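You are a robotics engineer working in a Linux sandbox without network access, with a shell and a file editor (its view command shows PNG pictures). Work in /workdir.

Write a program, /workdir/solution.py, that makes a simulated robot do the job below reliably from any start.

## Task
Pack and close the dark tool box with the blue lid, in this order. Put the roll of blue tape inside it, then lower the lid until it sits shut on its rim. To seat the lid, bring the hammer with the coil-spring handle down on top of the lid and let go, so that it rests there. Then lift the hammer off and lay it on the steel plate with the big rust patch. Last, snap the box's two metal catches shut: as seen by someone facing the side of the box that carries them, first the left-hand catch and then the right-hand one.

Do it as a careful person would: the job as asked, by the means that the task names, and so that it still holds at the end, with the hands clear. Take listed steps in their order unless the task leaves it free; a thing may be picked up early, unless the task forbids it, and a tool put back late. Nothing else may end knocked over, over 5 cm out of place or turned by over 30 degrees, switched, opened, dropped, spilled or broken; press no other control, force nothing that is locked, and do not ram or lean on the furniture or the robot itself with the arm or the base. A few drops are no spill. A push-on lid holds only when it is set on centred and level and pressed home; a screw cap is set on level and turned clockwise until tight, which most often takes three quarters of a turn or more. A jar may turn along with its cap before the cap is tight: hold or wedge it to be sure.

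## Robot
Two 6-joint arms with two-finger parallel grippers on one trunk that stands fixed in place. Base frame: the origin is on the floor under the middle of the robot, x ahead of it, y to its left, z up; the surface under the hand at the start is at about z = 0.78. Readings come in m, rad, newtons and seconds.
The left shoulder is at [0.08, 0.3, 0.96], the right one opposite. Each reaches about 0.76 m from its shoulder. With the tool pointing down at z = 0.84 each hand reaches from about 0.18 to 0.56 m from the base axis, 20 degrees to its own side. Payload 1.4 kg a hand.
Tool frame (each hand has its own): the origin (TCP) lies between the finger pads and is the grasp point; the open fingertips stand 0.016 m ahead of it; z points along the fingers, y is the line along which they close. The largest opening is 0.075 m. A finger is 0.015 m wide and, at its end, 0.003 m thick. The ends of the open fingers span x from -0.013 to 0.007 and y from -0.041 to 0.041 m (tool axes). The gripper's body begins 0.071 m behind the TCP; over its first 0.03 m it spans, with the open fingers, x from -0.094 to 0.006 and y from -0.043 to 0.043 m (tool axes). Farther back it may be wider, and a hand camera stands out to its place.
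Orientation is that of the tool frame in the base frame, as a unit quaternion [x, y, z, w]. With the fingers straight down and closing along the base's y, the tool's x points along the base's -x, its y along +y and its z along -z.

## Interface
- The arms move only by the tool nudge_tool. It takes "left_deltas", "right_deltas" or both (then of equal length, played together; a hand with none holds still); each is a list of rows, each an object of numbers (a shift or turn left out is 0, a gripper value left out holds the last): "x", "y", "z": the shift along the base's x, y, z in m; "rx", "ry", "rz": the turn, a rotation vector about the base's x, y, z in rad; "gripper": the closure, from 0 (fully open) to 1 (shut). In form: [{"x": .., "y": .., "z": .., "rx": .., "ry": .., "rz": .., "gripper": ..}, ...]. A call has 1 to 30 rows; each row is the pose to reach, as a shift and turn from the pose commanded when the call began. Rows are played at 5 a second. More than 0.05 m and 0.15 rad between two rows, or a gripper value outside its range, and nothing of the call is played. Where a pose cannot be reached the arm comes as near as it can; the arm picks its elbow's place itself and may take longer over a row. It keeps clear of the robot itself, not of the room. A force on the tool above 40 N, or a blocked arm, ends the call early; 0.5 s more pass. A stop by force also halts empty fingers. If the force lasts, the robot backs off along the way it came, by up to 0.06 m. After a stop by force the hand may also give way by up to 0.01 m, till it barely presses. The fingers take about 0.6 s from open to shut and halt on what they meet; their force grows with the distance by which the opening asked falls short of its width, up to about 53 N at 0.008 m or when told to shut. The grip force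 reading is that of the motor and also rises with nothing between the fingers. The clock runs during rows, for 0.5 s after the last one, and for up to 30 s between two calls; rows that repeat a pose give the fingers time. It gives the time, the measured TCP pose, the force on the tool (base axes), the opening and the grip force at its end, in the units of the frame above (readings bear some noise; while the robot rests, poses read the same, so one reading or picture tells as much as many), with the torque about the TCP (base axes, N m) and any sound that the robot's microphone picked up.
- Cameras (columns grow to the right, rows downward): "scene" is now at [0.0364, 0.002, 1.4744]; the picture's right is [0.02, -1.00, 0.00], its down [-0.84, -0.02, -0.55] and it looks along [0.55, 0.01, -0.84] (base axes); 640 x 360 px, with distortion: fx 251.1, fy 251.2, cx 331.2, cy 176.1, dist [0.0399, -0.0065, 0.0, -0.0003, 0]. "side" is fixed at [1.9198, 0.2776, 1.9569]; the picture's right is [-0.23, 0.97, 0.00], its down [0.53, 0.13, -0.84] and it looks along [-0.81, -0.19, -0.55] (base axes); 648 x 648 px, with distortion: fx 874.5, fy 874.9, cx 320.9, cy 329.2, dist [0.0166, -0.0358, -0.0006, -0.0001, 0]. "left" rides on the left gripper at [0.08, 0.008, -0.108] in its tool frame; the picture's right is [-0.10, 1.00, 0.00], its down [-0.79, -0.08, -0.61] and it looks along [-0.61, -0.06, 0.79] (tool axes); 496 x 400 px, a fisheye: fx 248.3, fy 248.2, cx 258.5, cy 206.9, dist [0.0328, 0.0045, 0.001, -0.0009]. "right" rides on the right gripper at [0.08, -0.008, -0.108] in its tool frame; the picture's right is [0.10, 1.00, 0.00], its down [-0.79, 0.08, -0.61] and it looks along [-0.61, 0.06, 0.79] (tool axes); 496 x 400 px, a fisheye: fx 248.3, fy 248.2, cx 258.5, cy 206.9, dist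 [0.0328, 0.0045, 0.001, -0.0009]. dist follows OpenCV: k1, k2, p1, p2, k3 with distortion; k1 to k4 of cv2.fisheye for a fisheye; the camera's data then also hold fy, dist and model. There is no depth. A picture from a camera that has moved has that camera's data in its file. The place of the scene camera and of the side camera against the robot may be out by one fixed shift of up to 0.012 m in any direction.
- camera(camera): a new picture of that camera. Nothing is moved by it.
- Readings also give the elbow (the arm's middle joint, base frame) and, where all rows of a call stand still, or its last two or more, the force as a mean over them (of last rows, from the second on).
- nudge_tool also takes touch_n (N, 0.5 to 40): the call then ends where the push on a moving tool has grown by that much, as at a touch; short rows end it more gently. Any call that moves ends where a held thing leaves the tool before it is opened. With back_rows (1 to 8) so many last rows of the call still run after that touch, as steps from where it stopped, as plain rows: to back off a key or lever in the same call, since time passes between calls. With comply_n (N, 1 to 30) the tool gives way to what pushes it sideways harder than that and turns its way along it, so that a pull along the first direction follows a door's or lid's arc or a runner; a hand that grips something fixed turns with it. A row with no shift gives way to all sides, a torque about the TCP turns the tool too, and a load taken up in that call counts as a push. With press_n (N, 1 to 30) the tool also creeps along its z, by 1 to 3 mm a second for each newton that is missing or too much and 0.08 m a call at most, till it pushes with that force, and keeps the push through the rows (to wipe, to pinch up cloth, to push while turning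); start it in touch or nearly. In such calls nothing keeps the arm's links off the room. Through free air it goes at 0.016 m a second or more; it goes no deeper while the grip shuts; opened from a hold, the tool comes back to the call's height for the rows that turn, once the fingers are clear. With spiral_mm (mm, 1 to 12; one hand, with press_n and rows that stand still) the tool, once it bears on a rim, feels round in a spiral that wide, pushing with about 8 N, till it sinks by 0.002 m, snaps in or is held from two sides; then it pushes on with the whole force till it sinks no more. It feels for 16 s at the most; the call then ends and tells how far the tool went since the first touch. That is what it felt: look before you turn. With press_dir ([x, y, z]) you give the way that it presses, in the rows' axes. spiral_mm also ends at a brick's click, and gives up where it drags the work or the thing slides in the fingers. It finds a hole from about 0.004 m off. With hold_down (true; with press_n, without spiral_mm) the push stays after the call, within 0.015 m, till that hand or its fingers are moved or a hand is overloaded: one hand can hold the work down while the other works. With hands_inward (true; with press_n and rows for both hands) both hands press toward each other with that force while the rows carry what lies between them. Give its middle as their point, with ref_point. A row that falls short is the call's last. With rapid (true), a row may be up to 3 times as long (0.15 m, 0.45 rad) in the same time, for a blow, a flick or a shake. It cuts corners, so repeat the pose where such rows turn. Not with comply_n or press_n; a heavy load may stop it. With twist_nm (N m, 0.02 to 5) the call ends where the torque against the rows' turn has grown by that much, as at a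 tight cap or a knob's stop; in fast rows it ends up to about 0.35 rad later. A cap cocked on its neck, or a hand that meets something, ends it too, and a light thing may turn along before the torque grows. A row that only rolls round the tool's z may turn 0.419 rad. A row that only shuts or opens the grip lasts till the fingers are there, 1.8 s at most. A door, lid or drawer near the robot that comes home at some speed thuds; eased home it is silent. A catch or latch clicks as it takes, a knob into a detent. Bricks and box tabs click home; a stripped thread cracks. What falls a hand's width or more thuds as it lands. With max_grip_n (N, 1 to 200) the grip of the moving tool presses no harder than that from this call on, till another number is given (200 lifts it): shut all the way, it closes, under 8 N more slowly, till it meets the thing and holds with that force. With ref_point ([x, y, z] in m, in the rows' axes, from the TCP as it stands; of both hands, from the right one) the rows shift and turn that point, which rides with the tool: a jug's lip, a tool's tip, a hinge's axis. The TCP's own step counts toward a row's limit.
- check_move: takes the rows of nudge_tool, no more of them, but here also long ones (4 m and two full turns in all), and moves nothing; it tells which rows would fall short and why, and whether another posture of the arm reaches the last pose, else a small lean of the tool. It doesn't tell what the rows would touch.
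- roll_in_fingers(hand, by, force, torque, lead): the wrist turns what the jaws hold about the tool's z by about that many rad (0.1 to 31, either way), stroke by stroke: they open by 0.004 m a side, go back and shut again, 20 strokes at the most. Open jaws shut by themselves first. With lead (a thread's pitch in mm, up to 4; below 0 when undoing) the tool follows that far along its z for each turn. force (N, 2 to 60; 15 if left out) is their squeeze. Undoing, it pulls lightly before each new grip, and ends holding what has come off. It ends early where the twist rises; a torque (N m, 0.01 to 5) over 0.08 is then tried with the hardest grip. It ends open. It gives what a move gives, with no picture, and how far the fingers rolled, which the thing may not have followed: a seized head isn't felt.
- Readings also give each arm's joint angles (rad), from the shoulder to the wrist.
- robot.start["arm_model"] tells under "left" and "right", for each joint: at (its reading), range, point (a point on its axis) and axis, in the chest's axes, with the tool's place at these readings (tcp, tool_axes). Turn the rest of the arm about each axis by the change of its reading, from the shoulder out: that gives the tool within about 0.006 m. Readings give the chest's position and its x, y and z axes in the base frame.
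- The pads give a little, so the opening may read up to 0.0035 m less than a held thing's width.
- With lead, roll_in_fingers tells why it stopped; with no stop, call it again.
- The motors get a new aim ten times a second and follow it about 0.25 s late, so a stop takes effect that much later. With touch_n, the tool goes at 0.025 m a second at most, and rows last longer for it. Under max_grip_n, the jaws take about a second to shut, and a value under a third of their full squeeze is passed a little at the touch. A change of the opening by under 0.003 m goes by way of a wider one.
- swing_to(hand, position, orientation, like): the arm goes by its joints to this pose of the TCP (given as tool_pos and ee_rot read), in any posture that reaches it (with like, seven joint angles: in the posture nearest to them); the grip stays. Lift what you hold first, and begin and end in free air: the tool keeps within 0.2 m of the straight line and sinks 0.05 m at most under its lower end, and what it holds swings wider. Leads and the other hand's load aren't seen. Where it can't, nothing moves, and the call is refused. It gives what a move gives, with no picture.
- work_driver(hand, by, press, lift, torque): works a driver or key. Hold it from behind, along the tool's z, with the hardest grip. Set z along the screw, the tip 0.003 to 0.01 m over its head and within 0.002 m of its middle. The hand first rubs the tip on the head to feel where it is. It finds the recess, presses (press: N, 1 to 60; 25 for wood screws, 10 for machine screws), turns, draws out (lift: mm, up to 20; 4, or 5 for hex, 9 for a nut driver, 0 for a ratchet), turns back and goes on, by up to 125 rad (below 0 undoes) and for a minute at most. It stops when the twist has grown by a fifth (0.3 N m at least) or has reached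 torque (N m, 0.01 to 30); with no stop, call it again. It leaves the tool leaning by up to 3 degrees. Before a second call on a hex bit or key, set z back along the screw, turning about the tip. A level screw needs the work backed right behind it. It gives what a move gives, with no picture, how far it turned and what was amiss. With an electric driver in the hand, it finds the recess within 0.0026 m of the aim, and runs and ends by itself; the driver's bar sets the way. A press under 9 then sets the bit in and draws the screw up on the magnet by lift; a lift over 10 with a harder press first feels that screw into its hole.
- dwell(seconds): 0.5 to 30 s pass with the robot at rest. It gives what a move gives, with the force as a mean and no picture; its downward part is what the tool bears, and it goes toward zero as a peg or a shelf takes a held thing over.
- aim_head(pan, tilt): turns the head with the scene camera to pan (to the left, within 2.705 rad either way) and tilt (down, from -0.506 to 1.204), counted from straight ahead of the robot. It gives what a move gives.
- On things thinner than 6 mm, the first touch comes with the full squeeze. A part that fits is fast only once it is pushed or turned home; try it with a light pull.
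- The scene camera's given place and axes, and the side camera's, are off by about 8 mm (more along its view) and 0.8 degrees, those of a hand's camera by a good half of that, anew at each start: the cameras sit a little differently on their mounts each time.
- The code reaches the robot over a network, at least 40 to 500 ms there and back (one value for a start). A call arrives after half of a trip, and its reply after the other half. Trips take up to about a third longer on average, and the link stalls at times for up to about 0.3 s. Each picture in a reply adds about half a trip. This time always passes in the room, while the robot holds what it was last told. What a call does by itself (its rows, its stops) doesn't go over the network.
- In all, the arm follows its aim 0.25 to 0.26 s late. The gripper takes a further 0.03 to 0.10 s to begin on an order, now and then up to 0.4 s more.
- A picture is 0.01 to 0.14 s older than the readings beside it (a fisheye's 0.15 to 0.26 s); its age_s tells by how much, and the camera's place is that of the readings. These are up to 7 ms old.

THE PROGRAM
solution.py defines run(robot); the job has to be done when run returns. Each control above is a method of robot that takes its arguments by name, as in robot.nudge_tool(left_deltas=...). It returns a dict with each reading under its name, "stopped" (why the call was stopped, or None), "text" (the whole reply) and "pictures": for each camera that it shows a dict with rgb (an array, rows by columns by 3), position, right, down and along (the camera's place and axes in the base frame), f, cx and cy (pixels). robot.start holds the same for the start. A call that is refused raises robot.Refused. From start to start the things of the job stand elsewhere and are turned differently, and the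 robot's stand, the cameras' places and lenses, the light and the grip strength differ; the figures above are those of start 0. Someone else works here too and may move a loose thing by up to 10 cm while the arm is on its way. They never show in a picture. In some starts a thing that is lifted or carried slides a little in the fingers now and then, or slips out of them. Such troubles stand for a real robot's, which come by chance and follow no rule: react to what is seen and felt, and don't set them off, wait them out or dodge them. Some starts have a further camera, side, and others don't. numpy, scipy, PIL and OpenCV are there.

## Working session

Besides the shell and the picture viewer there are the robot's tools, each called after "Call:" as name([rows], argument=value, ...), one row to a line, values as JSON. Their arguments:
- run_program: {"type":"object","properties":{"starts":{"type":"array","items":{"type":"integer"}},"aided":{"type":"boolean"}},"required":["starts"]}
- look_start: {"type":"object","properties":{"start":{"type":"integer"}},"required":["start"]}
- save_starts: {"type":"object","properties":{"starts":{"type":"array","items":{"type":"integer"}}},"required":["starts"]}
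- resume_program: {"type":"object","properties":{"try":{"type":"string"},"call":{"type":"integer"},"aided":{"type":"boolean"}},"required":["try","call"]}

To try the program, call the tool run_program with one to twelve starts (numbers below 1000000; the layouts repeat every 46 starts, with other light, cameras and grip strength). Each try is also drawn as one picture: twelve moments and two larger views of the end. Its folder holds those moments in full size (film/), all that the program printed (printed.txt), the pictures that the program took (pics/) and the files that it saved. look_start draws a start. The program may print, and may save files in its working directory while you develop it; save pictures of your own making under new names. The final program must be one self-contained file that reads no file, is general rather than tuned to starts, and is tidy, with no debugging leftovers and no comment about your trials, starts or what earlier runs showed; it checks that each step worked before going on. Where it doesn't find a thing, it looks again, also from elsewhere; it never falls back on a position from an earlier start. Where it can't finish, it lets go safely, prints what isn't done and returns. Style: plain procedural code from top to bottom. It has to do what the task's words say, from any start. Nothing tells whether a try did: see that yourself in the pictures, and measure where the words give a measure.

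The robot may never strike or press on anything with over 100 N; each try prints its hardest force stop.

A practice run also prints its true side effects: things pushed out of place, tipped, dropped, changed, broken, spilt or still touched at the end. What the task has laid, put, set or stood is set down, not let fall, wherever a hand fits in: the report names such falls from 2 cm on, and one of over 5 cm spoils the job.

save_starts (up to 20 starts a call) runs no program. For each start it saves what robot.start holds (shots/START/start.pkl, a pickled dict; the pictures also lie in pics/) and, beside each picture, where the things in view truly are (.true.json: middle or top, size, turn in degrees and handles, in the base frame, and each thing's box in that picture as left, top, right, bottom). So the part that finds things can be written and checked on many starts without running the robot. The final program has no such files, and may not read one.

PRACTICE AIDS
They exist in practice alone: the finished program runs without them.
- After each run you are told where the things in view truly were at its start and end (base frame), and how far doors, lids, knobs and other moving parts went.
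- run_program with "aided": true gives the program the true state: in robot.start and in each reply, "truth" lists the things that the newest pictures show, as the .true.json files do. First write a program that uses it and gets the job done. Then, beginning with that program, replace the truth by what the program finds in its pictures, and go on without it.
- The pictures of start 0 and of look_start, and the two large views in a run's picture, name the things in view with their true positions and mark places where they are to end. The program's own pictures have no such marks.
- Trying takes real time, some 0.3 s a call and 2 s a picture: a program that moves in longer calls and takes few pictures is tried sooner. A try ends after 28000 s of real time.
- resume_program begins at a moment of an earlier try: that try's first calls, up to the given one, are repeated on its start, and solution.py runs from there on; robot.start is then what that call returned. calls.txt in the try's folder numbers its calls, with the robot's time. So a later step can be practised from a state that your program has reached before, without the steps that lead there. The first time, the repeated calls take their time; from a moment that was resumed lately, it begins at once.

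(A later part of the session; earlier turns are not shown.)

```bash
cd /workdir; ls runs | tail -15; cat runs/032_start9521/calls.txt | head -80; cat runs/032_start9521/printed.txt; ls runs/032_start9521 runs/032_start9521/pics | head -80
```

```text
031_start26
031_start31
031_start793761
032_start165644
032_start412523
032_start446181
032_start606283
032_start623133
032_start630860
032_start631639
032_start674026
032_start703269
032_start74248
032_start809155
032_start9521
1 0.2 s camera
2 1.1 s camera
3 1.8 s camera
4 6.0 s nudge_tool
5 8.9 s nudge_tool
6 9.1 s camera
7 14.1 s nudge_tool
8 14.2 s camera
9 18.4 s nudge_tool
10 18.6 s camera
11 19.8 s camera
12 25.2 s nudge_tool
13 27.9 s nudge_tool
14 28.0 s camera
15 30.4 s nudge_tool
16 30.5 s camera
17 32.7 s nudge_tool
18 35.0 s nudge_tool
19 36.7 s nudge_tool
20 38.4 s nudge_tool
21 40.1 s nudge_tool
22 41.2 s nudge_tool
23 42.7 s nudge_tool
24 43.8 s nudge_tool
25 45.9 s nudge_tool
26 52.3 s nudge_tool
27 52.5 s camera
28 55.3 s nudge_tool
29 56.8 s nudge_tool
30 59.1 s nudge_tool
31 60.8 s nudge_tool
32 62.3 s nudge_tool
33 64.0 s nudge_tool
34 66.6 s nudge_tool
35 66.7 s camera
36 67.6 s camera
37 74.1 s nudge_tool
38 74.3 s camera
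39 76.7 s nudge_tool
40 81.2 s nudge_tool
41 81.4 s camera
42 83.9 s nudge_tool
43 85.8 s nudge_tool
44 88.1 s nudge_tool
45 90.6 s nudge_tool
46 95.3 s nudge_tool
47 97.6 s nudge_tool
48 102.5 s nudge_tool
49 104.3 s nudge_tool
50 105.2 s nudge_tool
51 109.9 s nudge_tool
52 110.1 s camera
53 111.2 s camera
54 112.4 s camera
55 143.6 s nudge_tool
56 146.3 s nudge_tool
57 146.5 s camera
58 149.0 s nudge_tool
59 149.2 s camera
60 151.8 s nudge_tool
61 154.1 s nudge_tool
62 155.8 s nudge_tool
63 157.5 s nudge_tool
64 158.5 s nudge_tool
65 160.0 s nudge_tool
66 161.1 s nudge_tool
67 163.2 s nudge_tool
68 164.7 s nudge_tool
69 171.1 s nudge_tool
70 171.2 s camera
71 173.7 s nudge_tool
72 175.2 s nudge_tool
73 177.4 s nudge_tool
74 179.1 s nudge_tool
75 180.2 s nudge_tool
76 181.7 s nudge_tool
77 183.2 s nudge_tool
78 187.2 s nudge_tool
79 187.3 s camera
80 189.2 s camera
Done: find the tool box
Done: put the tape in the box
Trouble, trying to shut the lid: the right hand was stopped: stopped in row 1 (right hand): the force on the tool passed its limit at 40 N (the readings are from after the stop); the commanded pose is now the measured one
Done: shut the lid
Done: rest the hammer on the lid
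Done: lay the hammer on the plate
Done: get at the catches
Done: snap the left catch
Done: snap the right catch
Done: draw the hands clear
runs/032_start9521:
calls.txt
film
film.png
pics
printed.txt
solution.py

runs/032_start9521/pics:
000_left.json
000_left.png
000_right.json
000_right.png
000_scene.json
000_scene.png
000_side.json
000_side.png
001_left.json
001_left.png
002_right.json
002_right.png
003_scene.json
003_scene.png
007_scene.json
007_scene.png
009_left.json
009_left.png
012_scene.json
012_scene.png
013_scene.json
013_scene.png
017_left.json
017_left.png
020_left.json
020_left.png
034_left.json
034_left.png
044_left.json
044_left.png
045_left.json
045_left.png
048_scene.json
048_scene.png
052_right.json
052_right.png
067_scene.json
067_scene.png
068_scene.json
068_scene.png
069_scene.json
069_scene.png
073_left.json
073_left.png
075_left.json
075_left.png
089_left.json
089_left.png
099_scene.json
099_scene.png
100_scene.json
100_scene.png
101_scene.json
101_scene.png
102_scene.json
102_scene.png
103_scene.json
103_scene.png
107_right.json
107_right.png
109_right.json
109_right.png
120_right.json
120_right.png
131_scene.json
131_scene.png
132_scene.json
132_scene.png
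133_scene.json
133_scene.png
134_scene.json
```

```bash
cd /workdir/dev/src; wc -l *; cat 80_steps.py
```

```text
  149 10_head.py
  102 20_arm.py
  176 30_pictures.py
  277 35_things.py
  207 50_motion.py
  261 60_plans.py
  136 70_finding.py
  281 80_steps.py
 1589 total


# ---------------------------------------------------------------- taking and putting

def check_held(w):
    hand, name, _ = w["held"]
    if not 0.5 < opening_now(w, hand) / THICKNESS[name] < 1.7:
        raise Unfinished("the %s isn't well between the fingers" % name)


def take(w, hand, name, hold):
    """Come down on a loose thing, looking on the way, grip it with the fingertips on its support, and lift it."""
    grip(w, hand, OPENING[name])
    go(w, hand, *poised(w, hand, w[name], hold))
    pose = sight_from_above(w, hand, name)
    try:
        slide(w, hand, *above(hand, pose, hold, 0.045), tolerance=0.012)
        pose = sight(w, hand, name, 0.008)
        tcp, rot = above(hand, pose, hold, 0.022)
        hold = hold[0], turn(2, -pose[3]) @ rot
        slide(w, hand, tcp, rot, tolerance=0.003)
        if not touch_down(w, hand, 3, tcp[2] - 0.022):
            raise Unfinished("the fingers didn't get down beside the %s" % name)
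        grip(w, hand, THICKNESS[name] + 0.012)
        press(w, hand, 3, 0.8)
        if not 0.5 < grip(w, hand, 0.0) / THICKNESS[name] < 1.7:
            raise Unfinished("the fingers missed the %s" % name)
        w["held"] = (hand, name, hold)
    finally:
        if w["held"] is None:
            grip(w, hand, OPENING[name])
        slide(w, hand, *poised(w, hand, pose, hold), tolerance=0.015)
    check_held(w)


def set_down(w, pose, hold, anywhere=False):
    """Lower what is held from above a pose until it bears there, let go, and rise again."""
    hand, name, _ = w["held"]
    tcp, rot = above(hand, pose, hold, 0.025)
    try:
        slide(w, hand, *above(hand, pose, hold, 0.055), tolerance=0.012)
        slide(w, hand, tcp, rot, tolerance=0.008)
        if not touch_down(w, hand, 7, tcp[2] - 0.025) and not anywhere:
            raise Unfinished("the %s didn't come to rest where it should" % name)
        if opening_now(w, hand) < SHUT_EMPTY:
            raise Unfinished("the %s has slipped from the fingers" % name)
        grip(w, hand, THICKNESS[name] + 0.018)
        w["held"], w["slipped"], w[name] = None, False, pose
    finally:
        slide(w, hand, *above(hand, pose, hold, 0.045))
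        slide(w, hand, *poised(w, hand, pose, hold), tolerance=0.015)


def move(w, name, support, plan):
    """Take a loose thing to its place in the frame of the box or the plate. The hand stays above it."""
    _, hand, hold, place, (point, rot) = plan
    take(w, hand, name, hold)
    final_hold = point, rot @ hold[1].T @ w["held"][2][1]     # the tool may have leant further than planned
    go(w, hand, *poised(w, hand, within(w[support], place), final_hold))
    check_held(w)
    set_down(w, within(sight_past_load(w, hand, support), place), final_hold)
    w[name] = within(w[support], place)                       # at its true height, without the hand's error


def recover(w):
    """After a mishap: set what is still held back where it came from, and draw the arms away."""
    if w["held"] is not None:
        hand, name, hold = w["held"]
        if grip(w, hand, 0.0) < SHUT_EMPTY:
            w["held"], w["slipped"] = None, True
        else:
            go(w, hand, *poised(w, hand, w[name], hold))
            set_down(w, w[name], hold, anywhere=True)
    park(w, *HANDS)


def to_be_taken_anew(w):
    """A thing that has slipped from the fingers isn't laid down, even if it fell into its place."""
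    return w["slipped"] and w["mishaps"] < ATTEMPTS - 1


# ---------------------------------------------------------------- the job

def pack_tape(w):
    """Put the roll on the floor of the box. The box's wall may hide it from the head there, so the hand looks."""
    find_box(w)
    find(w, "tape")
    if not over_box(w, w["tape"]) or to_be_taken_anew(w):
        w["bench"] = to_base(w["tape"], ring(TAPE_OUTER, 0))
        plan = plan_tape(w)
        move(w, "tape", "box", plan)
        sight(w, plan.hand, "box")
        sight(w, plan.hand, "tape")
        park(w, plan.hand)
        if not over_box(w, w["tape"], 0.025 - TAPE_OUTER):
            raise Unfinished("the tape isn't in the box")


def swing_lid(w, box, choice, start, end, speed):
    tcps, rots = zip(*(lid_grip(box, angle, choice) for angle in np.linspace(start, end, 16)))
    follow(w, "right", np.array(tcps), np.array(rots), speed)


def shut_lid(w):
    """Ease the lid over its dead point with the fingers astride its bar, then grip the bar and lower it to the rim."""
    find_box(w)
    if w["lid"] == 0:
        return
    choice = plan_lid(w)[0]
    grip(w, "right", 0.055)
    tcp, rot = lid_grip(w["box"], w["lid"], choice)
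    go(w, "right", tcp - STANDOFF * rot[:, 2], rot)
    box = sight(w, "right", "box")
    tcp, rot = lid_grip(box, w["lid"], choice)
    try:
        slide(w, "right", tcp - 0.03 * rot[:, 2], rot)
        slide(w, "right", tcp, rot, 0.05)
        ajar = min(LID_AJAR, w["lid"] - 0.05)
        swing_lid(w, box, choice, w["lid"], ajar, 0.04)
        w["lid"] = ajar
        if not 0.015 < grip(w, "right", 0.0, 25) < 0.03:
            raise Unfinished("the lid's bar isn't between the fingers")
        for start, end, speed in ((ajar, 0.4, 0.06), (0.4, 0.2, 0.025), (0.2, -0.03, 0.008)):
            swing_lid(w, box, choice, start, end, speed)
        press(w, "right", 5, 1.2)
        w["lid"] = 0.0
    finally:
        grip(w, "right", 0.045)
        tcp, rot = tool_pose(w, "right")
        slide(w, "right", *backed_off("right", tcp, rot), tolerance=0.02)
    park(w, "right")
    find_box(w)
    if w["lid"] > 0:
        raise Unfinished("the lid isn't shut")


def find_hammer(w):
    """Draw the arms away and find the box and the hammer. Gives the picture that shows the hammer."""
    park(w, *HANDS)
    note_grinder(w, find_box(w))
    return find(w, "hammer")


def rests_on_lid(w):
    return w["hammer"][2] > BENCH + BOX_HEIGHT and over_box(w, to_base(w["hammer"], BALANCE_AT * X))


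def seat_lid(w):
    """Rest the hammer on the lid. Where one grip won't serve from the bench to the lid, lay it down on the way."""
    clutter = clutter_near(without_box(w, find_hammer(w)), w["box"], w["hammer"])
    if rests_on_lid(w) and not to_be_taken_anew(w):
        return
    plan = plan_seating(w)
    if plan.cost > 1.1:
        relay = plan_relay(w, clutter)
        if relay.cost < plan.cost - 0.3:
            move(w, "hammer", "box", relay)
            find_hammer(w)
            plan = plan_seating(w)
    move(w, "hammer", "box", plan)
    find_hammer(w)
    if not rests_on_lid(w):
        raise Unfinished("the hammer doesn't rest on the lid")


def lies_on_plate(w):
    """Whether the hammer's point of balance is well within the plate, and the first turns of its coil are on it too."""
    own = to_own(w["plate"], to_base(w["hammer"], stack([BALANCE_AT, COIL_TO - 0.015], 0, 0)))
    return np.all(np.abs(own[:, :2]) < PLATE_HALF - np.array([[0.02], [0.0]]) + 0.002 * w["mishaps"])


def lay_hammer(w):
    """Take the hammer off the lid and lay it on the plate."""
    find_hammer(w)
    clutter = clutter_near(without_box(w, find(w, "plate")), w["plate"], w["hammer"])
    if not lies_on_plate(w) or to_be_taken_anew(w):
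        plan = plan_laying(w, clutter)
        if plan.cost > 2 and not rests_on_lid(w):
            seat_lid(w)                           # it has come to lie beyond the right hand's reach
            plan = plan_laying(w, clutter)
        move(w, "hammer", "plate", plan)
        find_hammer(w)
        find(w, "plate")
        if not lies_on_plate(w):
            raise Unfinished("the hammer doesn't lie well on the plate")
    w["heard"] = ""


def push(w, hand, stroke, pushed):
    """Lead a hand's shut fingertips along a stroke at the box, till it ends, jams or brings a click.

    The soft wrist yields to what it pushes, so the tool is sent on a little at a time from where it has got to.
    Tells whether it got to the end.
    """
    choice, cost = plan_push(w, hand, stroke, pushed)
    if cost > 3:
        raise Unfinished("the %s hand can't get at the box" % hand)
    grip(w, hand, 0.0, 20)
    tcps, rot = push_poses(w["box"], stroke, choice)
    go(w, hand, tcps[0], rot)
    box = sight(w, hand, "box")
    tcps, rot = push_poses(box, stroke, plan_push({**w, "box": box}, hand, stroke, pushed, choice)[0])
    way = np.r_[0, np.cumsum(length(np.diff(tcps, axis=0)))]
    marks = stack(*(np.interp(np.linspace(0, way[-1], round(way[-1] / 0.006)), way, axis) for axis in tcps.T))
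    slide(w, hand, marks[0], rot, tolerance=0.008)
    try:
        progress = []
        while "click" not in w["heard"] and len(progress) < 30:
            gaps = length(marks - tool_pose(w, hand)[0])
            progress.append(gaps.argmin())
            if progress[-1] == len(marks) - 1:
                return True
            stalled = len(progress) > 7 and progress[-1] <= progress[-8]
            if stalled or w["reading"][hand + "_contact_force"][2] < -11 or gaps.min() > 0.035:
                break
            slide(w, hand, marks[min(progress[-1] + (2 if gaps.min() < 0.008 else 1), len(marks) - 1)], rot, 0.05)
        return False
    finally:
        outward = np.sign(stroke[0, 1]) * turn(2, box[3])[:, 1]
        slide(w, hand, level_with(tool_pose(w, hand)[0], rot, 0.05) + 0.025 * outward, rot, tolerance=0.015)


def face_catches(w):
    """If the left arm can't get square to the far catch, turn the box a little about its middle, end by end."""
    find_box(w)
    if w["box aim"] is None:
        w["box aim"] = plan_turning(w)
    for hand in ("right", "left") * 2:
        spot = TURNING_SPOTS[hand]
        depth = abs(spot[1]) - abs(to_own(w["box"], to_base(w["box aim"], spot))[1])
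        if depth > 0.01:
            push(w, hand, np.array([spot, spot - np.sign(spot[1]) * (depth + 0.005) * Y]), "box")
            park(w, hand)
            find_box(w)


def snap_catch(w, side):
    """Flip a catch up until it clicks."""
    if "click" not in w["heard"]:
        note_grinder(w, find_box(w))
        stroke = CATCH_PIVOTS[side] + CATCH_STROKE + w["leverage"] * Y
        w["leverage"] += 0.007                    # the next stroke runs farther out after a jam, and in after a miss
        if push(w, "left", stroke, side):
            w["leverage"] -= 0.013
    if "click" not in w["heard"]:
        raise Unfinished("the %s catch hasn't taken" % side)
    w["heard"], w["leverage"] = "", 0.0
    w["open catches"].remove(side)


def attempt(w, aim, step):
    """Do a step and tell whether it went well. Whatever goes wrong, the program must go on to let go safely."""
    try:
        step(w)
        return True
    except Exception as trouble:
        print("Trouble, trying to %s: %s" % (aim, trouble))
        return False


def run(robot):
    w = {"robot": robot, "reading": robot.start, "heard": "", "held": None, "slipped": False, "mishaps": 0,
         "head shift": np.zeros(3), "head turn": np.zeros(3), "camera shift": {hand: np.zeros(3) for hand in HANDS},
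         "box": None, "box aim": None, "tape": None, "hammer": None, "plate": None, "grinder": None,
         "bench": np.zeros((0, 3)), "lid": LID_OPEN, "open catches": ["left", "right"], "leverage": 0.0}
    steps = [("find the tool box", get_bearings), ("put the tape in the box", pack_tape), ("shut the lid", shut_lid),
             ("rest the hammer on the lid", seat_lid), ("lay the hammer on the plate", lay_hammer),
             ("get at the catches", face_catches), ("snap the left catch", partial(snap_catch, side="left")),
             ("snap the right catch", partial(snap_catch, side="right")), ("draw the hands clear", recover)]
    for index, (aim, step) in enumerate(steps):
        for mishaps in range(ATTEMPTS):
            w["mishaps"] = mishaps
            if attempt(w, aim, step):
                print("Done:", aim)
                break
            for _ in range(3):
                if attempt(w, "let go and draw back", recover):
                    break
        else:
            print("Not done:", "; ".join(aim for aim, _ in steps[index:]))
            return
```

```bash
cd /workdir/dev/src; cat 10_head.py 20_arm.py 50_motion.py
```

```text
"""Pack the tool box, shut its lid, seat the lid with the hammer, lay the hammer on the rusty plate, snap the catches.

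A thing's pose is (x, y, z, yaw) in the base frame, z being the height of what it stands on. The box's own x runs along
its length, away from the robot, and its y points to the side with the catches. All that is known of the room is kept
in one dict, `w`.
"""
import itertools
from collections import namedtuple
from contextlib import suppress
from functools import partial

import cv2
import numpy as np
from scipy.spatial import ConvexHull
from scipy.spatial.transform import Rotation

# The things of the job, in m and rad.
BENCH = 0.78
CLUTTER_TOP = BENCH + 0.05
BOX_HALF = np.array([0.199, 0.102])
BOX_HEIGHT = 0.123
BOX_FLOOR = 0.004
HINGE = np.array([0.0, -0.106, 0.124])
LID_OPEN, LID_AJAR = np.radians([105, 84])
LID_HEIGHT, LID_BEVEL = 0.054, 0.006
BAR = np.array([0.0, 0.106, 0.069])               # middle of the lid's carrying bar, from the hinge
BAR_HALF = np.array([0.07, 0.011])
LIP, LIP_HALF = np.array([0.0, 0.213, 0.008]), np.array([0.035, 0.006, 0.004])      # on the lid's front, from the hinge
CATCH_PIVOTS = {"left": np.array([0.112, 0.111, 0.102]), "right": np.array([-0.112, 0.111, 0.102])}
OPEN_CATCH, OPEN_CATCH_HALF = np.array([0.0, 0.021, -0.001]), np.array([0.02, 0.027, 0.006])        # from its pivot
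TAPE_OUTER, TAPE_CORE, TAPE_INNER, TAPE_HEIGHT = 0.056, 0.041, 0.038, 0.025
HEAD_AT, HEAD_HALF, HEAD_RADIUS = 0.133, 0.066, 0.009    # along the hammer from its middle, towards the head
COIL_FROM, COIL_TO, COIL_RADIUS = -0.142, -0.008, 0.0145
SHAFT_RADIUS, SHAFT_HEIGHT, HAMMER_SLOPE = 0.0042, 0.012, 0.03
BALANCE_AT = 0.036
PLATE_HALF, PLATE_HEIGHT = np.array([0.08, 0.06]), 0.008

# The robot.
HANDS = ("left", "right")
ARM_ROOT = {"left": np.array([0.06, 0.3, 0.96]), "right": np.array([0.06, -0.3, 0.96])}
STAND, STAND_HALF = np.array([0.04, 0, 0.85]), np.array([0.12, 0.42, 0.042])
ROOT_OFFSET, UPPER_ARM, FOREARM, FOREARM_KINK, WRIST_LINK, PALM, CRANK = 0.02, 0.264, 0.2523, 0.24, 0.074, 0.1663, 0.044
JOINT_LOW = np.array([-2.5, -1.53, 0.0, -1.536, -1.53, -2.06])
JOINT_HIGH = np.array([2.5, 2.05, 3.05, 1.536, 1.53, 2.06])
PARKED = {"left": np.array([0.95, -0.25, 1.9, 1.05, 0, 0]), "right": np.array([-0.95, -0.25, 1.9, 1.05, 0, 0])}
FULL_OPENING, SHUT_EMPTY = 0.075, 0.003
HAND_BIAS = 0.006                                 # how much farther across the bench a hand reads than it is
FINGERTIP = 0.016
CAMERA = np.array([0.087, 0, -0.117])
HOLD_LOW, HOLD_HIGH = [-1, -0.3, -0.6, 0.005], [1, 0.85, 0.6, 0.07]
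STANDOFF = 0.06
OPENING = {"tape": 0.05, "hammer": 0.04}          # of the fingers on their way to a thing
THICKNESS = {"tape": 0.018, "hammer": 0.009}      # as the fingers read it
CATCH_STROKE = np.array([[0, 28, -30], [0, 28, 6], [0, 23, 18], [0, 13, 26], [0, 0, 30]]) / 1000     # from its pivot
TURNING_SPOTS = {"left": np.array([-0.17, 0.104, 0.06]), "right": np.array([0.16, -0.104, 0.075])}      # on the box
FINGER_CORNERS = [(0.005, 0.001, 0.016), (-0.01, 0.001, 0.016), (0.005, 0.0, -0.07), (0.005, 0.026, -0.066),
                  (-0.09, 0.0, -0.066), (-0.09, 0.024, -0.066)]
FINGER_OUTLINE = np.array([[-39, 0, -33], [-5, 0, 16], [5, 1, 16], [5, 3, 16], [5, 6.5, -6], [5, 25, -52]]) / 1000

ATTEMPTS = 9                                      # at each step of the job
X, Y, Z = np.eye(3)
DOWN = np.diag([-1.0, 1.0, -1.0])                 # the tool with its fingers down and its camera towards -x
RANDOM = np.random.default_rng(0)

# How a hand takes a thing to a place: its hold on the thing where it lies, and where it is set down.
Plan = namedtuple("Plan", "cost hand hold place final_hold")


class Unfinished(Exception):
    """A step can't be done."""


# ---------------------------------------------------------------- geometry

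def turn(axis, angle):
    """Rotation matrices about one axis of the frame (0, 1 or 2), for any shape of angle."""
    angle = np.asarray(angle, float)
    i, j = (axis + 1) % 3, (axis + 2) % 3
    rot = np.zeros(angle.shape + (3, 3))
    rot[..., axis, axis] = 1
    rot[..., i, i] = rot[..., j, j] = np.cos(angle)
    rot[..., j, i] = np.sin(angle)
    rot[..., i, j] = -np.sin(angle)
    return rot


def apply(rot, vector):
    return np.einsum("...ij,...j->...i", rot, vector)


def to_base(pose, point):
    """A point of a thing's own frame, in the base frame."""
    return pose[..., :3] + apply(turn(2, pose[..., 3]), point)


def within(pose, place):
    """A pose given in a thing's own frame, in the base frame."""
    return np.concatenate([to_base(pose, place[..., :3]), pose[3] + place[..., 3:]], -1)


def to_own(pose, point):
    return apply(turn(2, -pose[..., 3]), point - pose[..., :3])


def on_lid(angle, point):
    """A point of the lid (counted from the hinge), in the box's frame."""
    return HINGE + apply(turn(0, angle), point)


def length(vector):
    return np.sqrt(np.einsum("...i,...i->...", vector, vector))


def unit(vector):
    return vector / (length(vector)[..., None] + 1e-12)


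def excess(value):
    return np.maximum(value, 0)


def stack(*parts):
    return np.stack(np.broadcast_arrays(*parts), -1).astype(float)


def ring(radius, height, count=24):
    angle = np.linspace(0, 2 * np.pi, count, endpoint=False)
    return stack(radius * np.cos(angle), radius * np.sin(angle), height)


def minimise(cost, low, high, size=60, rounds=40, first=600, guess=None):
    """Differential evolution within bounds; cost rates rows of parameters. Gives the best row and its cost."""
    low, high = np.asarray(low, float), np.asarray(high, float)
    rows = RANDOM.uniform(low, high, (first, len(low)))
    if guess is not None:
        rows[0] = np.clip(guess, low, high)
    costs = np.concatenate([cost(rows[i:i + 300]) for i in range(0, first, 300)])
    keep = np.argsort(costs)[:size]
    rows, costs = rows[keep], costs[keep]
    for _ in range(rounds):
        leaders = np.argsort(costs)[RANDOM.integers(0, max(size // 6, 2), size)]
        step = RANDOM.uniform(0.35, 0.85, (size, 1))
        trial = rows + step * (rows[leaders] - rows + rows[RANDOM.permutation(size)] - rows[RANDOM.permutation(size)])
        trial = np.clip(np.where(RANDOM.random(rows.shape) < 0.9, trial, rows), low, high)
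        new = cost(trial)
        better = new < costs
        rows[better], costs[better] = trial[better], new[better]
    return rows[costs.argmin()], costs.min()


# ---------------------------------------------------------------- the arms

def arm_frames(hand, q):
    """Places of the joints and pose of the tool for joint angles q, which are counted alike for both arms."""
    out = stack(np.cos(q[..., 0]), np.sin(q[..., 0]), 0)
    side = stack(-np.sin(q[..., 0]), np.cos(q[..., 0]), 0)

    def heading(angle):
        return np.sin(angle)[..., None] * out + np.cos(angle)[..., None] * Z

    pitch = np.cumsum(q[..., 1:4], -1)
    shoulder = ARM_ROOT[hand] + ROOT_OFFSET * out
    elbow = shoulder + UPPER_ARM * heading(pitch[..., 0])
    knuckle = elbow + FOREARM * heading(pitch[..., 1] - FOREARM_KINK)
    wrist = knuckle + WRIST_LINK * heading(pitch[..., 2])
    outer = heading(pitch[..., 2] - np.pi / 2)
    along = np.cos(q[..., 4:5]) * heading(pitch[..., 2]) + np.sin(q[..., 4:5]) * side
    rot = np.stack([-outer, np.cross(outer, along), along], -1) @ turn(2, q[..., 5])
    tcp = wrist + apply(rot, np.array([CRANK, 0, PALM]))
    return {"shoulder": shoulder, "elbow": elbow, "crest": elbow + 0.06 * heading(pitch[..., 1] - np.pi / 2),
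            "knuckle": knuckle, "wrist": wrist, "motor": wrist + 0.065 * outer, "tcp": tcp, "rot": rot}


def joint_angles(hand, tcp, rot):
    """Joint angles for poses of the tool, and the reach that the arm has to spare there (below 0: too far)."""
    wrist = tcp - apply(rot, np.array([CRANK, 0, PALM])) - ARM_ROOT[hand]
    swing = np.arctan2(wrist[..., 1], wrist[..., 0])
    local = turn(2, -swing) @ rot
    yaw = np.arcsin(np.clip(local[..., 1, 2], -1, 1))
    pitch = np.arctan2(local[..., 0, 2], local[..., 2, 2]) % (2 * np.pi)
    inner = stack(np.cos(pitch), 0, -np.sin(pitch))
    roll = np.arctan2(-np.sum(local[..., 1] * inner, -1), np.sum(local[..., 0] * inner, -1))
    out = np.hypot(wrist[..., 0], wrist[..., 1]) - ROOT_OFFSET - WRIST_LINK * np.sin(pitch)
    up = wrist[..., 2] - WRIST_LINK * np.cos(pitch)
    span = np.hypot(out, up)
    bend = np.arccos(np.clip((span ** 2 - UPPER_ARM ** 2 - FOREARM ** 2) / (2 * UPPER_ARM * FOREARM), -1, 1))
    lift = np.arctan2(out, up) - np.arctan2(FOREARM * np.sin(bend), UPPER_ARM + FOREARM * np.cos(bend))
    elbow = bend + FOREARM_KINK
    return stack(swing, lift, elbow, pitch - lift - elbow, yaw, roll), UPPER_ARM + FOREARM - span


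def finger_balls(opening):
    """The two fingers as balls (x, y, z, radius) in the tool's frame."""
    one = np.array([[-0.003, 0.001, 0.009, 0.007], [-0.008, 0.002, -0.007, 0.010], [-0.004, 0.006, -0.03, 0.011],
                    [-0.028, 0.003, -0.028, 0.009], [-0.005, 0.011, -0.058, 0.013], [-0.033, 0.011, -0.056, 0.013],
                    [-0.058, 0.010, -0.058, 0.012], [-0.086, 0.011, -0.067, 0.012]]) + [0, opening / 2, 0, 0]
    return np.vstack([one, one * [1, -1, 1, 1]])


def tool_balls(opening):
    """Fingers, the gripper's body, and the camera on its stalk."""
    plate = [[x, y, -0.086, 0.017] for x in (-0.008, -0.044, -0.08) for y in (-0.029, 0.029)]
    barrel = [[-CRANK, 0, -0.115, 0.031], [-CRANK, 0, -0.148, 0.031], [-0.086, 0, -0.112, 0.02]]
    camera = [[0.087, 0, -0.117, 0.022], [0.05, 0, -0.12, 0.012], [0.015, 0, -0.12, 0.012]]
    return np.vstack([finger_balls(opening), plate, barrel, camera])


def arm_balls(hand, q, balls):
    """Centres and radii of the whole arm as balls: first those that ride with the tool, then the links."""
    f = arm_frames(hand, q)
    tool = f["tcp"][..., None, :] + balls[:, :3] @ np.swapaxes(f["rot"], -1, -2)
    links = [f["wrist"], f["motor"], f["knuckle"], f["elbow"], f["crest"]]
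    links += [f["crest"] + k * (f["knuckle"] - f["crest"]) for k in (0.2, 0.4, 0.6, 0.8)]
    links += [f["shoulder"] + k * (f["elbow"] - f["shoulder"]) for k in (0.4, 0.6, 0.8)]
    radii = np.r_[balls[:, 3], 0.038, 0.046, 0.042, 0.046, [0.04] * 8]
    return np.concatenate([tool, np.stack(links, -2)], -2), radii


def hammer_line():
    """Five points each along the hammer's coil, shaft and head."""
    return np.r_[stack(np.linspace(COIL_FROM, COIL_TO - 0.02, 5), 0, SHAFT_HEIGHT),
                 stack(np.linspace(COIL_TO - 0.01, HEAD_AT, 5), 0, SHAFT_HEIGHT),
                 stack(HEAD_AT, np.linspace(-HEAD_HALF, HEAD_HALF, 5), HEAD_RADIUS)]


def load_balls(w, hand):
    """What a hand holds, as groups of balls in its tool's frame."""
    if w["held"] is None or w["held"][0] != hand:
        return []
    _, name, (point, rot) = w["held"]
    if name == "tape":
        groups = [(ring(0.045, TAPE_HEIGHT / 2, 10), 0.02)]
    else:
        groups = zip(np.split(hammer_line(), [5, 10]), (COIL_RADIUS + 0.003, SHAFT_RADIUS + 0.003, HEAD_RADIUS + 0.005))
    return [np.c_[(own - point) @ rot, np.full(len(own), radius)] for own, radius in groups]


def tool_pose(w, hand):
    reading = w["reading"]
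    return np.array(reading[hand + "_tool_pos"]), Rotation.from_quat(reading[hand + "_ee_rot"]).as_matrix()


def joints_now(w, hand):
    swing, lift, _, elbow, pitch, yaw, roll = w["reading"][hand + "_joint angles"]
    mirror = -1 if hand == "left" else 1
    return np.array([mirror * swing, lift, elbow, pitch, mirror * (np.pi / 2 - yaw), mirror * roll])


def opening_now(w, hand):
    return w["reading"][hand + "_width"]



# ---------------------------------------------------------------- keeping clear

def block(pose, middle, half, rot=np.eye(3)):
    """An obstacle given in a thing's own frame, as (centre, axes, half size) in the base frame."""
    return to_base(pose, np.asarray(middle, float)), turn(2, pose[3]) @ rot, np.asarray(half, float)


def box_blocks(w, lid, without=()):
    """The box with its lid at an angle, hollow while it is open, and its open catches."""
    pose, (long, wide), high = w["box"], BOX_HALF + 0.002, BOX_HEIGHT / 2
    if lid > 1.0:
        blocks = [block(pose, [side * (long - 0.002), 0, high], [0.002, wide, high]) for side in (-1, 1)]
        blocks += [block(pose, [0, side * (wide - 0.002), high], [long, 0.002, high]) for side in (-1, 1)]
    else:
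        blocks = [block(pose, [0, 0, high], [long, wide, high])]
    blocks.append(block(pose, on_lid(lid, [0, 0.106, LID_HEIGHT / 2]), [long, wide, LID_HEIGHT / 2], turn(0, lid)))
    blocks.append(block(pose, on_lid(lid, BAR - [0, 0, 0.005]), [0.082, 0.01, 0.011], turn(0, lid)))
    blocks.append(block(pose, on_lid(lid, LIP), LIP_HALF, turn(0, lid)))
    return blocks + [block(pose, CATCH_PIVOTS[side] + OPEN_CATCH, OPEN_CATCH_HALF)
                     for side in w["open catches"] if side not in without]


def hammer_blocks(pose):
    return [block(pose, [0, 0, COIL_RADIUS], [0.142, COIL_RADIUS, COIL_RADIUS]),
            block(pose, [HEAD_AT, 0, HEAD_RADIUS], [HEAD_RADIUS, HEAD_HALF, HEAD_RADIUS])]


def grinder_blocks(pose):
    """Disc, head and body of the angle grinder, which lies on the bench with its own x leading away from its disc."""
    return [block(pose, [0, 0, 0.016], [0.05, 0.05, 0.016]), block(pose, [0.035, 0, 0.047], [0.055, 0.038, 0.047]),
            block(pose, [0.17, 0, 0.036], [0.1, 0.036, 0.036])]


def obstacles(w, without=()):
    """All that the arms must keep clear of, but for the bench top."""
    blocks = [block(np.zeros(4), STAND, STAND_HALF), block(np.zeros(4), [-0.04, 0, 1.2], [0.03, 0.03, 0.35])]
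    if w["box"] is None:
        blocks.append(block(np.zeros(4), [0.7, 0, BENCH], [0.4, 0.4, 0.33]))
    elif "box" not in without:
        blocks += box_blocks(w, w["lid"], without)
    if w["tape"] is not None and "tape" not in without:
        blocks.append(block(w["tape"], [0, 0, TAPE_HEIGHT / 2], [0.05, 0.05, TAPE_HEIGHT / 2]))
    if w["hammer"] is not None and "hammer" not in without:
        blocks += hammer_blocks(w["hammer"])
    if w["grinder"] is not None:
        blocks += grinder_blocks(w["grinder"])
    return blocks


def distance_to(blocks, points):
    """Signed distance from points to the nearest block."""
    flat = np.ascontiguousarray(points.reshape(-1, 3).T, np.float32)
    nearest = np.full(flat.shape[1], 9, np.float32)
    for centre, axes, half in blocks:
        out = np.abs(axes.T.astype(np.float32) @ flat - (centre @ axes).astype(np.float32)[:, None])
        out -= half.astype(np.float32)[:, None]
        beyond = excess(out)
        nearest = np.minimum(nearest, np.sqrt((beyond * beyond).sum(0)) + np.minimum(out.max(0), 0))
    return nearest.reshape(points.shape[:-1])


def room(w, hand, q):
    """The free distance round each ball of an arm and its load. The box, which is easily pushed, gets a wider berth."""
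    centres, radii = arm_balls(hand, q, np.vstack([tool_balls(opening_now(w, hand)), *load_balls(w, hand)]))
    free = np.minimum(distance_to(obstacles(w, [w["held"] and w["held"][1]]), centres), centres[..., 2] - CLUTTER_TOP)
    if w["box"] is not None:
        free = np.minimum(free, distance_to(box_blocks(w, w["lid"]), centres) - 0.025)
    return free - radii


def joint_strain(q, slack=0.06):
    return np.sum(excess(JOINT_LOW + slack - q) + excess(q - JOINT_HIGH + slack), -1)


def awkwardness(hand, tcp, rot, balls, blocks, doubt=0.0):
    """About 0 where the arm takes a pose with reach and room to spare, and over 1 where that is in doubt.

    The nearer a part is to the fingertips, the better its place is known and the less room it needs. Height above the
    bench is welcome too, for what else may lie there.
    """
    q, spare = joint_angles(hand, tcp, rot)
    centres, radii = arm_balls(hand, q, balls)
    height = centres[..., 2] - BENCH - radii
    free = np.minimum(distance_to(blocks, centres) - radii - doubt, height)
    back = np.r_[length(balls[:, :3]), np.full(12, 0.17)]
    lacking = np.max(np.clip(0.2 * back - 0.012, -0.01, 0.022) * np.where(back < 0.16, 0.8, 1) - free, -1)
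    body = back > 0.06
    margins = stack(free[..., body].min(-1) / 0.02, height[..., body].min(-1) / 0.03, spare / 0.02)
    return (100 * excess(lacking) + 12 * joint_strain(q) + 100 * excess(0.012 - spare)
            + 0.3 * np.exp(-excess(margins)).sum(-1))


def plan_path(w, hand, start, goal):
    """A smooth way in joint angles that stays clear of the obstacles and above the clutter on the bench."""
    t = (1 - np.cos(np.linspace(0, np.pi, 28)))[:, None] / 2
    ends = room(w, hand, np.array([start, goal]))

    def curve(bends, t):
        first, second = bends[:, None, :6], bends[:, None, 6:]
        return start + t * (goal - start) + 6.75 * t * (1 - t) * ((1 - t) * first + t * second)

    def lack(q):
        tcp = arm_frames(hand, q)["tcp"]
        wanted = np.minimum(ends[0] - 0.003 + 0.25 * length(tcp - tcp[:, :1])[..., None],
                            ends[1] - 0.003 + 0.25 * length(tcp - tcp[:, -1:])[..., None])
        short = np.minimum(wanted, 0.03) - room(w, hand, q)
        allowed = np.maximum(joint_strain(start, 0.03), joint_strain(goal, 0.03))
        straight = excess(min(start[2], goal[2], 0.5) - q[..., 2])
        return excess(short.max(-1)) + 0.1 * (excess(joint_strain(q, 0.03) - allowed) + straight)

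    def cost(bends):
        q = curve(bends, t)
        short = lack(q)
        return length(np.diff(q, axis=1) * [2, 2, 1.5, 1, 1, 0.7]).sum(-1) + 200 * short.max(-1) + 15 * short.sum(-1)

    bends = np.zeros(12)
    for width in (0.45, 1.0):
        if lack(curve(bends[None], t)).max() > (0.002 if width < 1 else 0.008):
            bends = minimise(cost, np.full(12, -width), np.full(12, width), 50, 50, 300, guess=bends)[0]
    if lack(curve(bends[None], t)).max() > 0.03:
        raise Unfinished("no clear way for the %s hand" % hand)
    return curve(bends[None], np.linspace(0, 1, 120)[:, None])[0]


# ---------------------------------------------------------------- moving

def nudge(w, hand, rows, **options):
    w["reading"] = w["robot"].nudge_tool(**{hand + "_deltas": rows}, **options)
    w["heard"] += w["reading"].get("heard") or ""
    if w["reading"]["stopped"]:
        raise Unfinished("the %s hand was stopped: %s" % (hand, w["reading"]["stopped"]))


def follow(w, hand, tcps, rots, speed):
    """Play a path of tool poses that begins where the hand is, easing in and out."""
    turns = Rotation.from_matrix(rots[1:] @ np.swapaxes(rots[:-1], 1, 2))
    pace = np.maximum(length(np.diff(tcps, axis=0)) / (speed / 5), turns.magnitude() / min(speed * 0.6 + 0.02, 0.125))
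    ticks = np.r_[0, np.cumsum(pace + 1e-9)]
    steps = np.ones(int(ticks[-1]) + 3)
    steps[[0, -1]] = 0.4
    where = np.interp(np.cumsum(steps) / steps.sum() * ticks[-1], ticks, np.arange(len(ticks)))
    index = np.minimum(where.astype(int), len(tcps) - 2)
    part = (where - index)[:, None]
    points = tcps[index] + part * (tcps[index + 1] - tcps[index])
    poses = Rotation.from_rotvec(part * turns[index].as_rotvec()) * Rotation.from_matrix(rots[index])
    origin, facing = tcps[0], Rotation.from_matrix(rots[0])
    for chunk in np.array_split(np.arange(len(points)), (len(points) + 29) // 30):
        deltas = np.c_[points[chunk] - origin, (poses[chunk] * facing.inv()).as_rotvec()]
        nudge(w, hand, [dict(zip(("x", "y", "z", "rx", "ry", "rz"), row)) for row in deltas.tolist()])
        origin, facing = points[chunk[-1]], poses[chunk[-1]]


def slide(w, hand, tcp, rot, speed=0.1, tolerance=1.0):
    """Move the tool in a straight line. Its soft joints fall short, so it is sent on till it is within a tolerance."""
    for _ in range(3):
        here, facing = tool_pose(w, hand)
        follow(w, hand, np.array([here, tcp]), np.array([facing, rot]), speed)
        if length(tool_pose(w, hand)[0] - tcp) < tolerance:
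            break


def press(w, hand, force, seconds):
    """Creep down for a time, with no more than a force. Gives the tool's height then."""
    nudge(w, hand, [{}] * round(5 * seconds), press_n=force, press_dir=[0, 0, -1])
    return tool_pose(w, hand)[0][2]


def touch_down(w, hand, force, expected):
    """Sink until the tool bears on something. Tells whether that is about at the expected height."""
    height = press(w, hand, force, 1.6)
    while height > expected - 0.03:
        before, height = height, press(w, hand, force, 1.0)
        if before - height < 0.002:
            break
    return abs(height - expected) < 0.027


def grip(w, hand, opening, force=200):
    """Move the fingers to an opening and give the one that they reach."""
    nudge(w, hand, [{"gripper": float(np.clip(1 - opening / FULL_OPENING, 0, 1))}], max_grip_n=force)
    return opening_now(w, hand)


def travel(w, hand, goal):
    """Take an arm, and what it holds, to joint angles by a clear way."""
    path = plan_path(w, hand, joints_now(w, hand), np.clip(goal, JOINT_LOW + 0.02, JOINT_HIGH - 0.02))
    frames = arm_frames(hand, path)
    follow(w, hand, frames["tcp"], frames["rot"], 0.22)


def parked(w, hand):
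    return np.abs(joints_now(w, hand) - PARKED[hand]).max() < 0.25


def park(w, *hands):
    """Draw arms back to their own sides, high above the bench and out of the head camera's way."""
    for hand in hands:
        if not parked(w, hand):
            travel(w, hand, PARKED[hand])


def go(w, hand, tcp, rot):
    """Take one hand to a pose, with the other out of its way."""
    park(w, *(other for other in HANDS if other != hand))
    travel(w, hand, joint_angles(hand, tcp, rot)[0])
```

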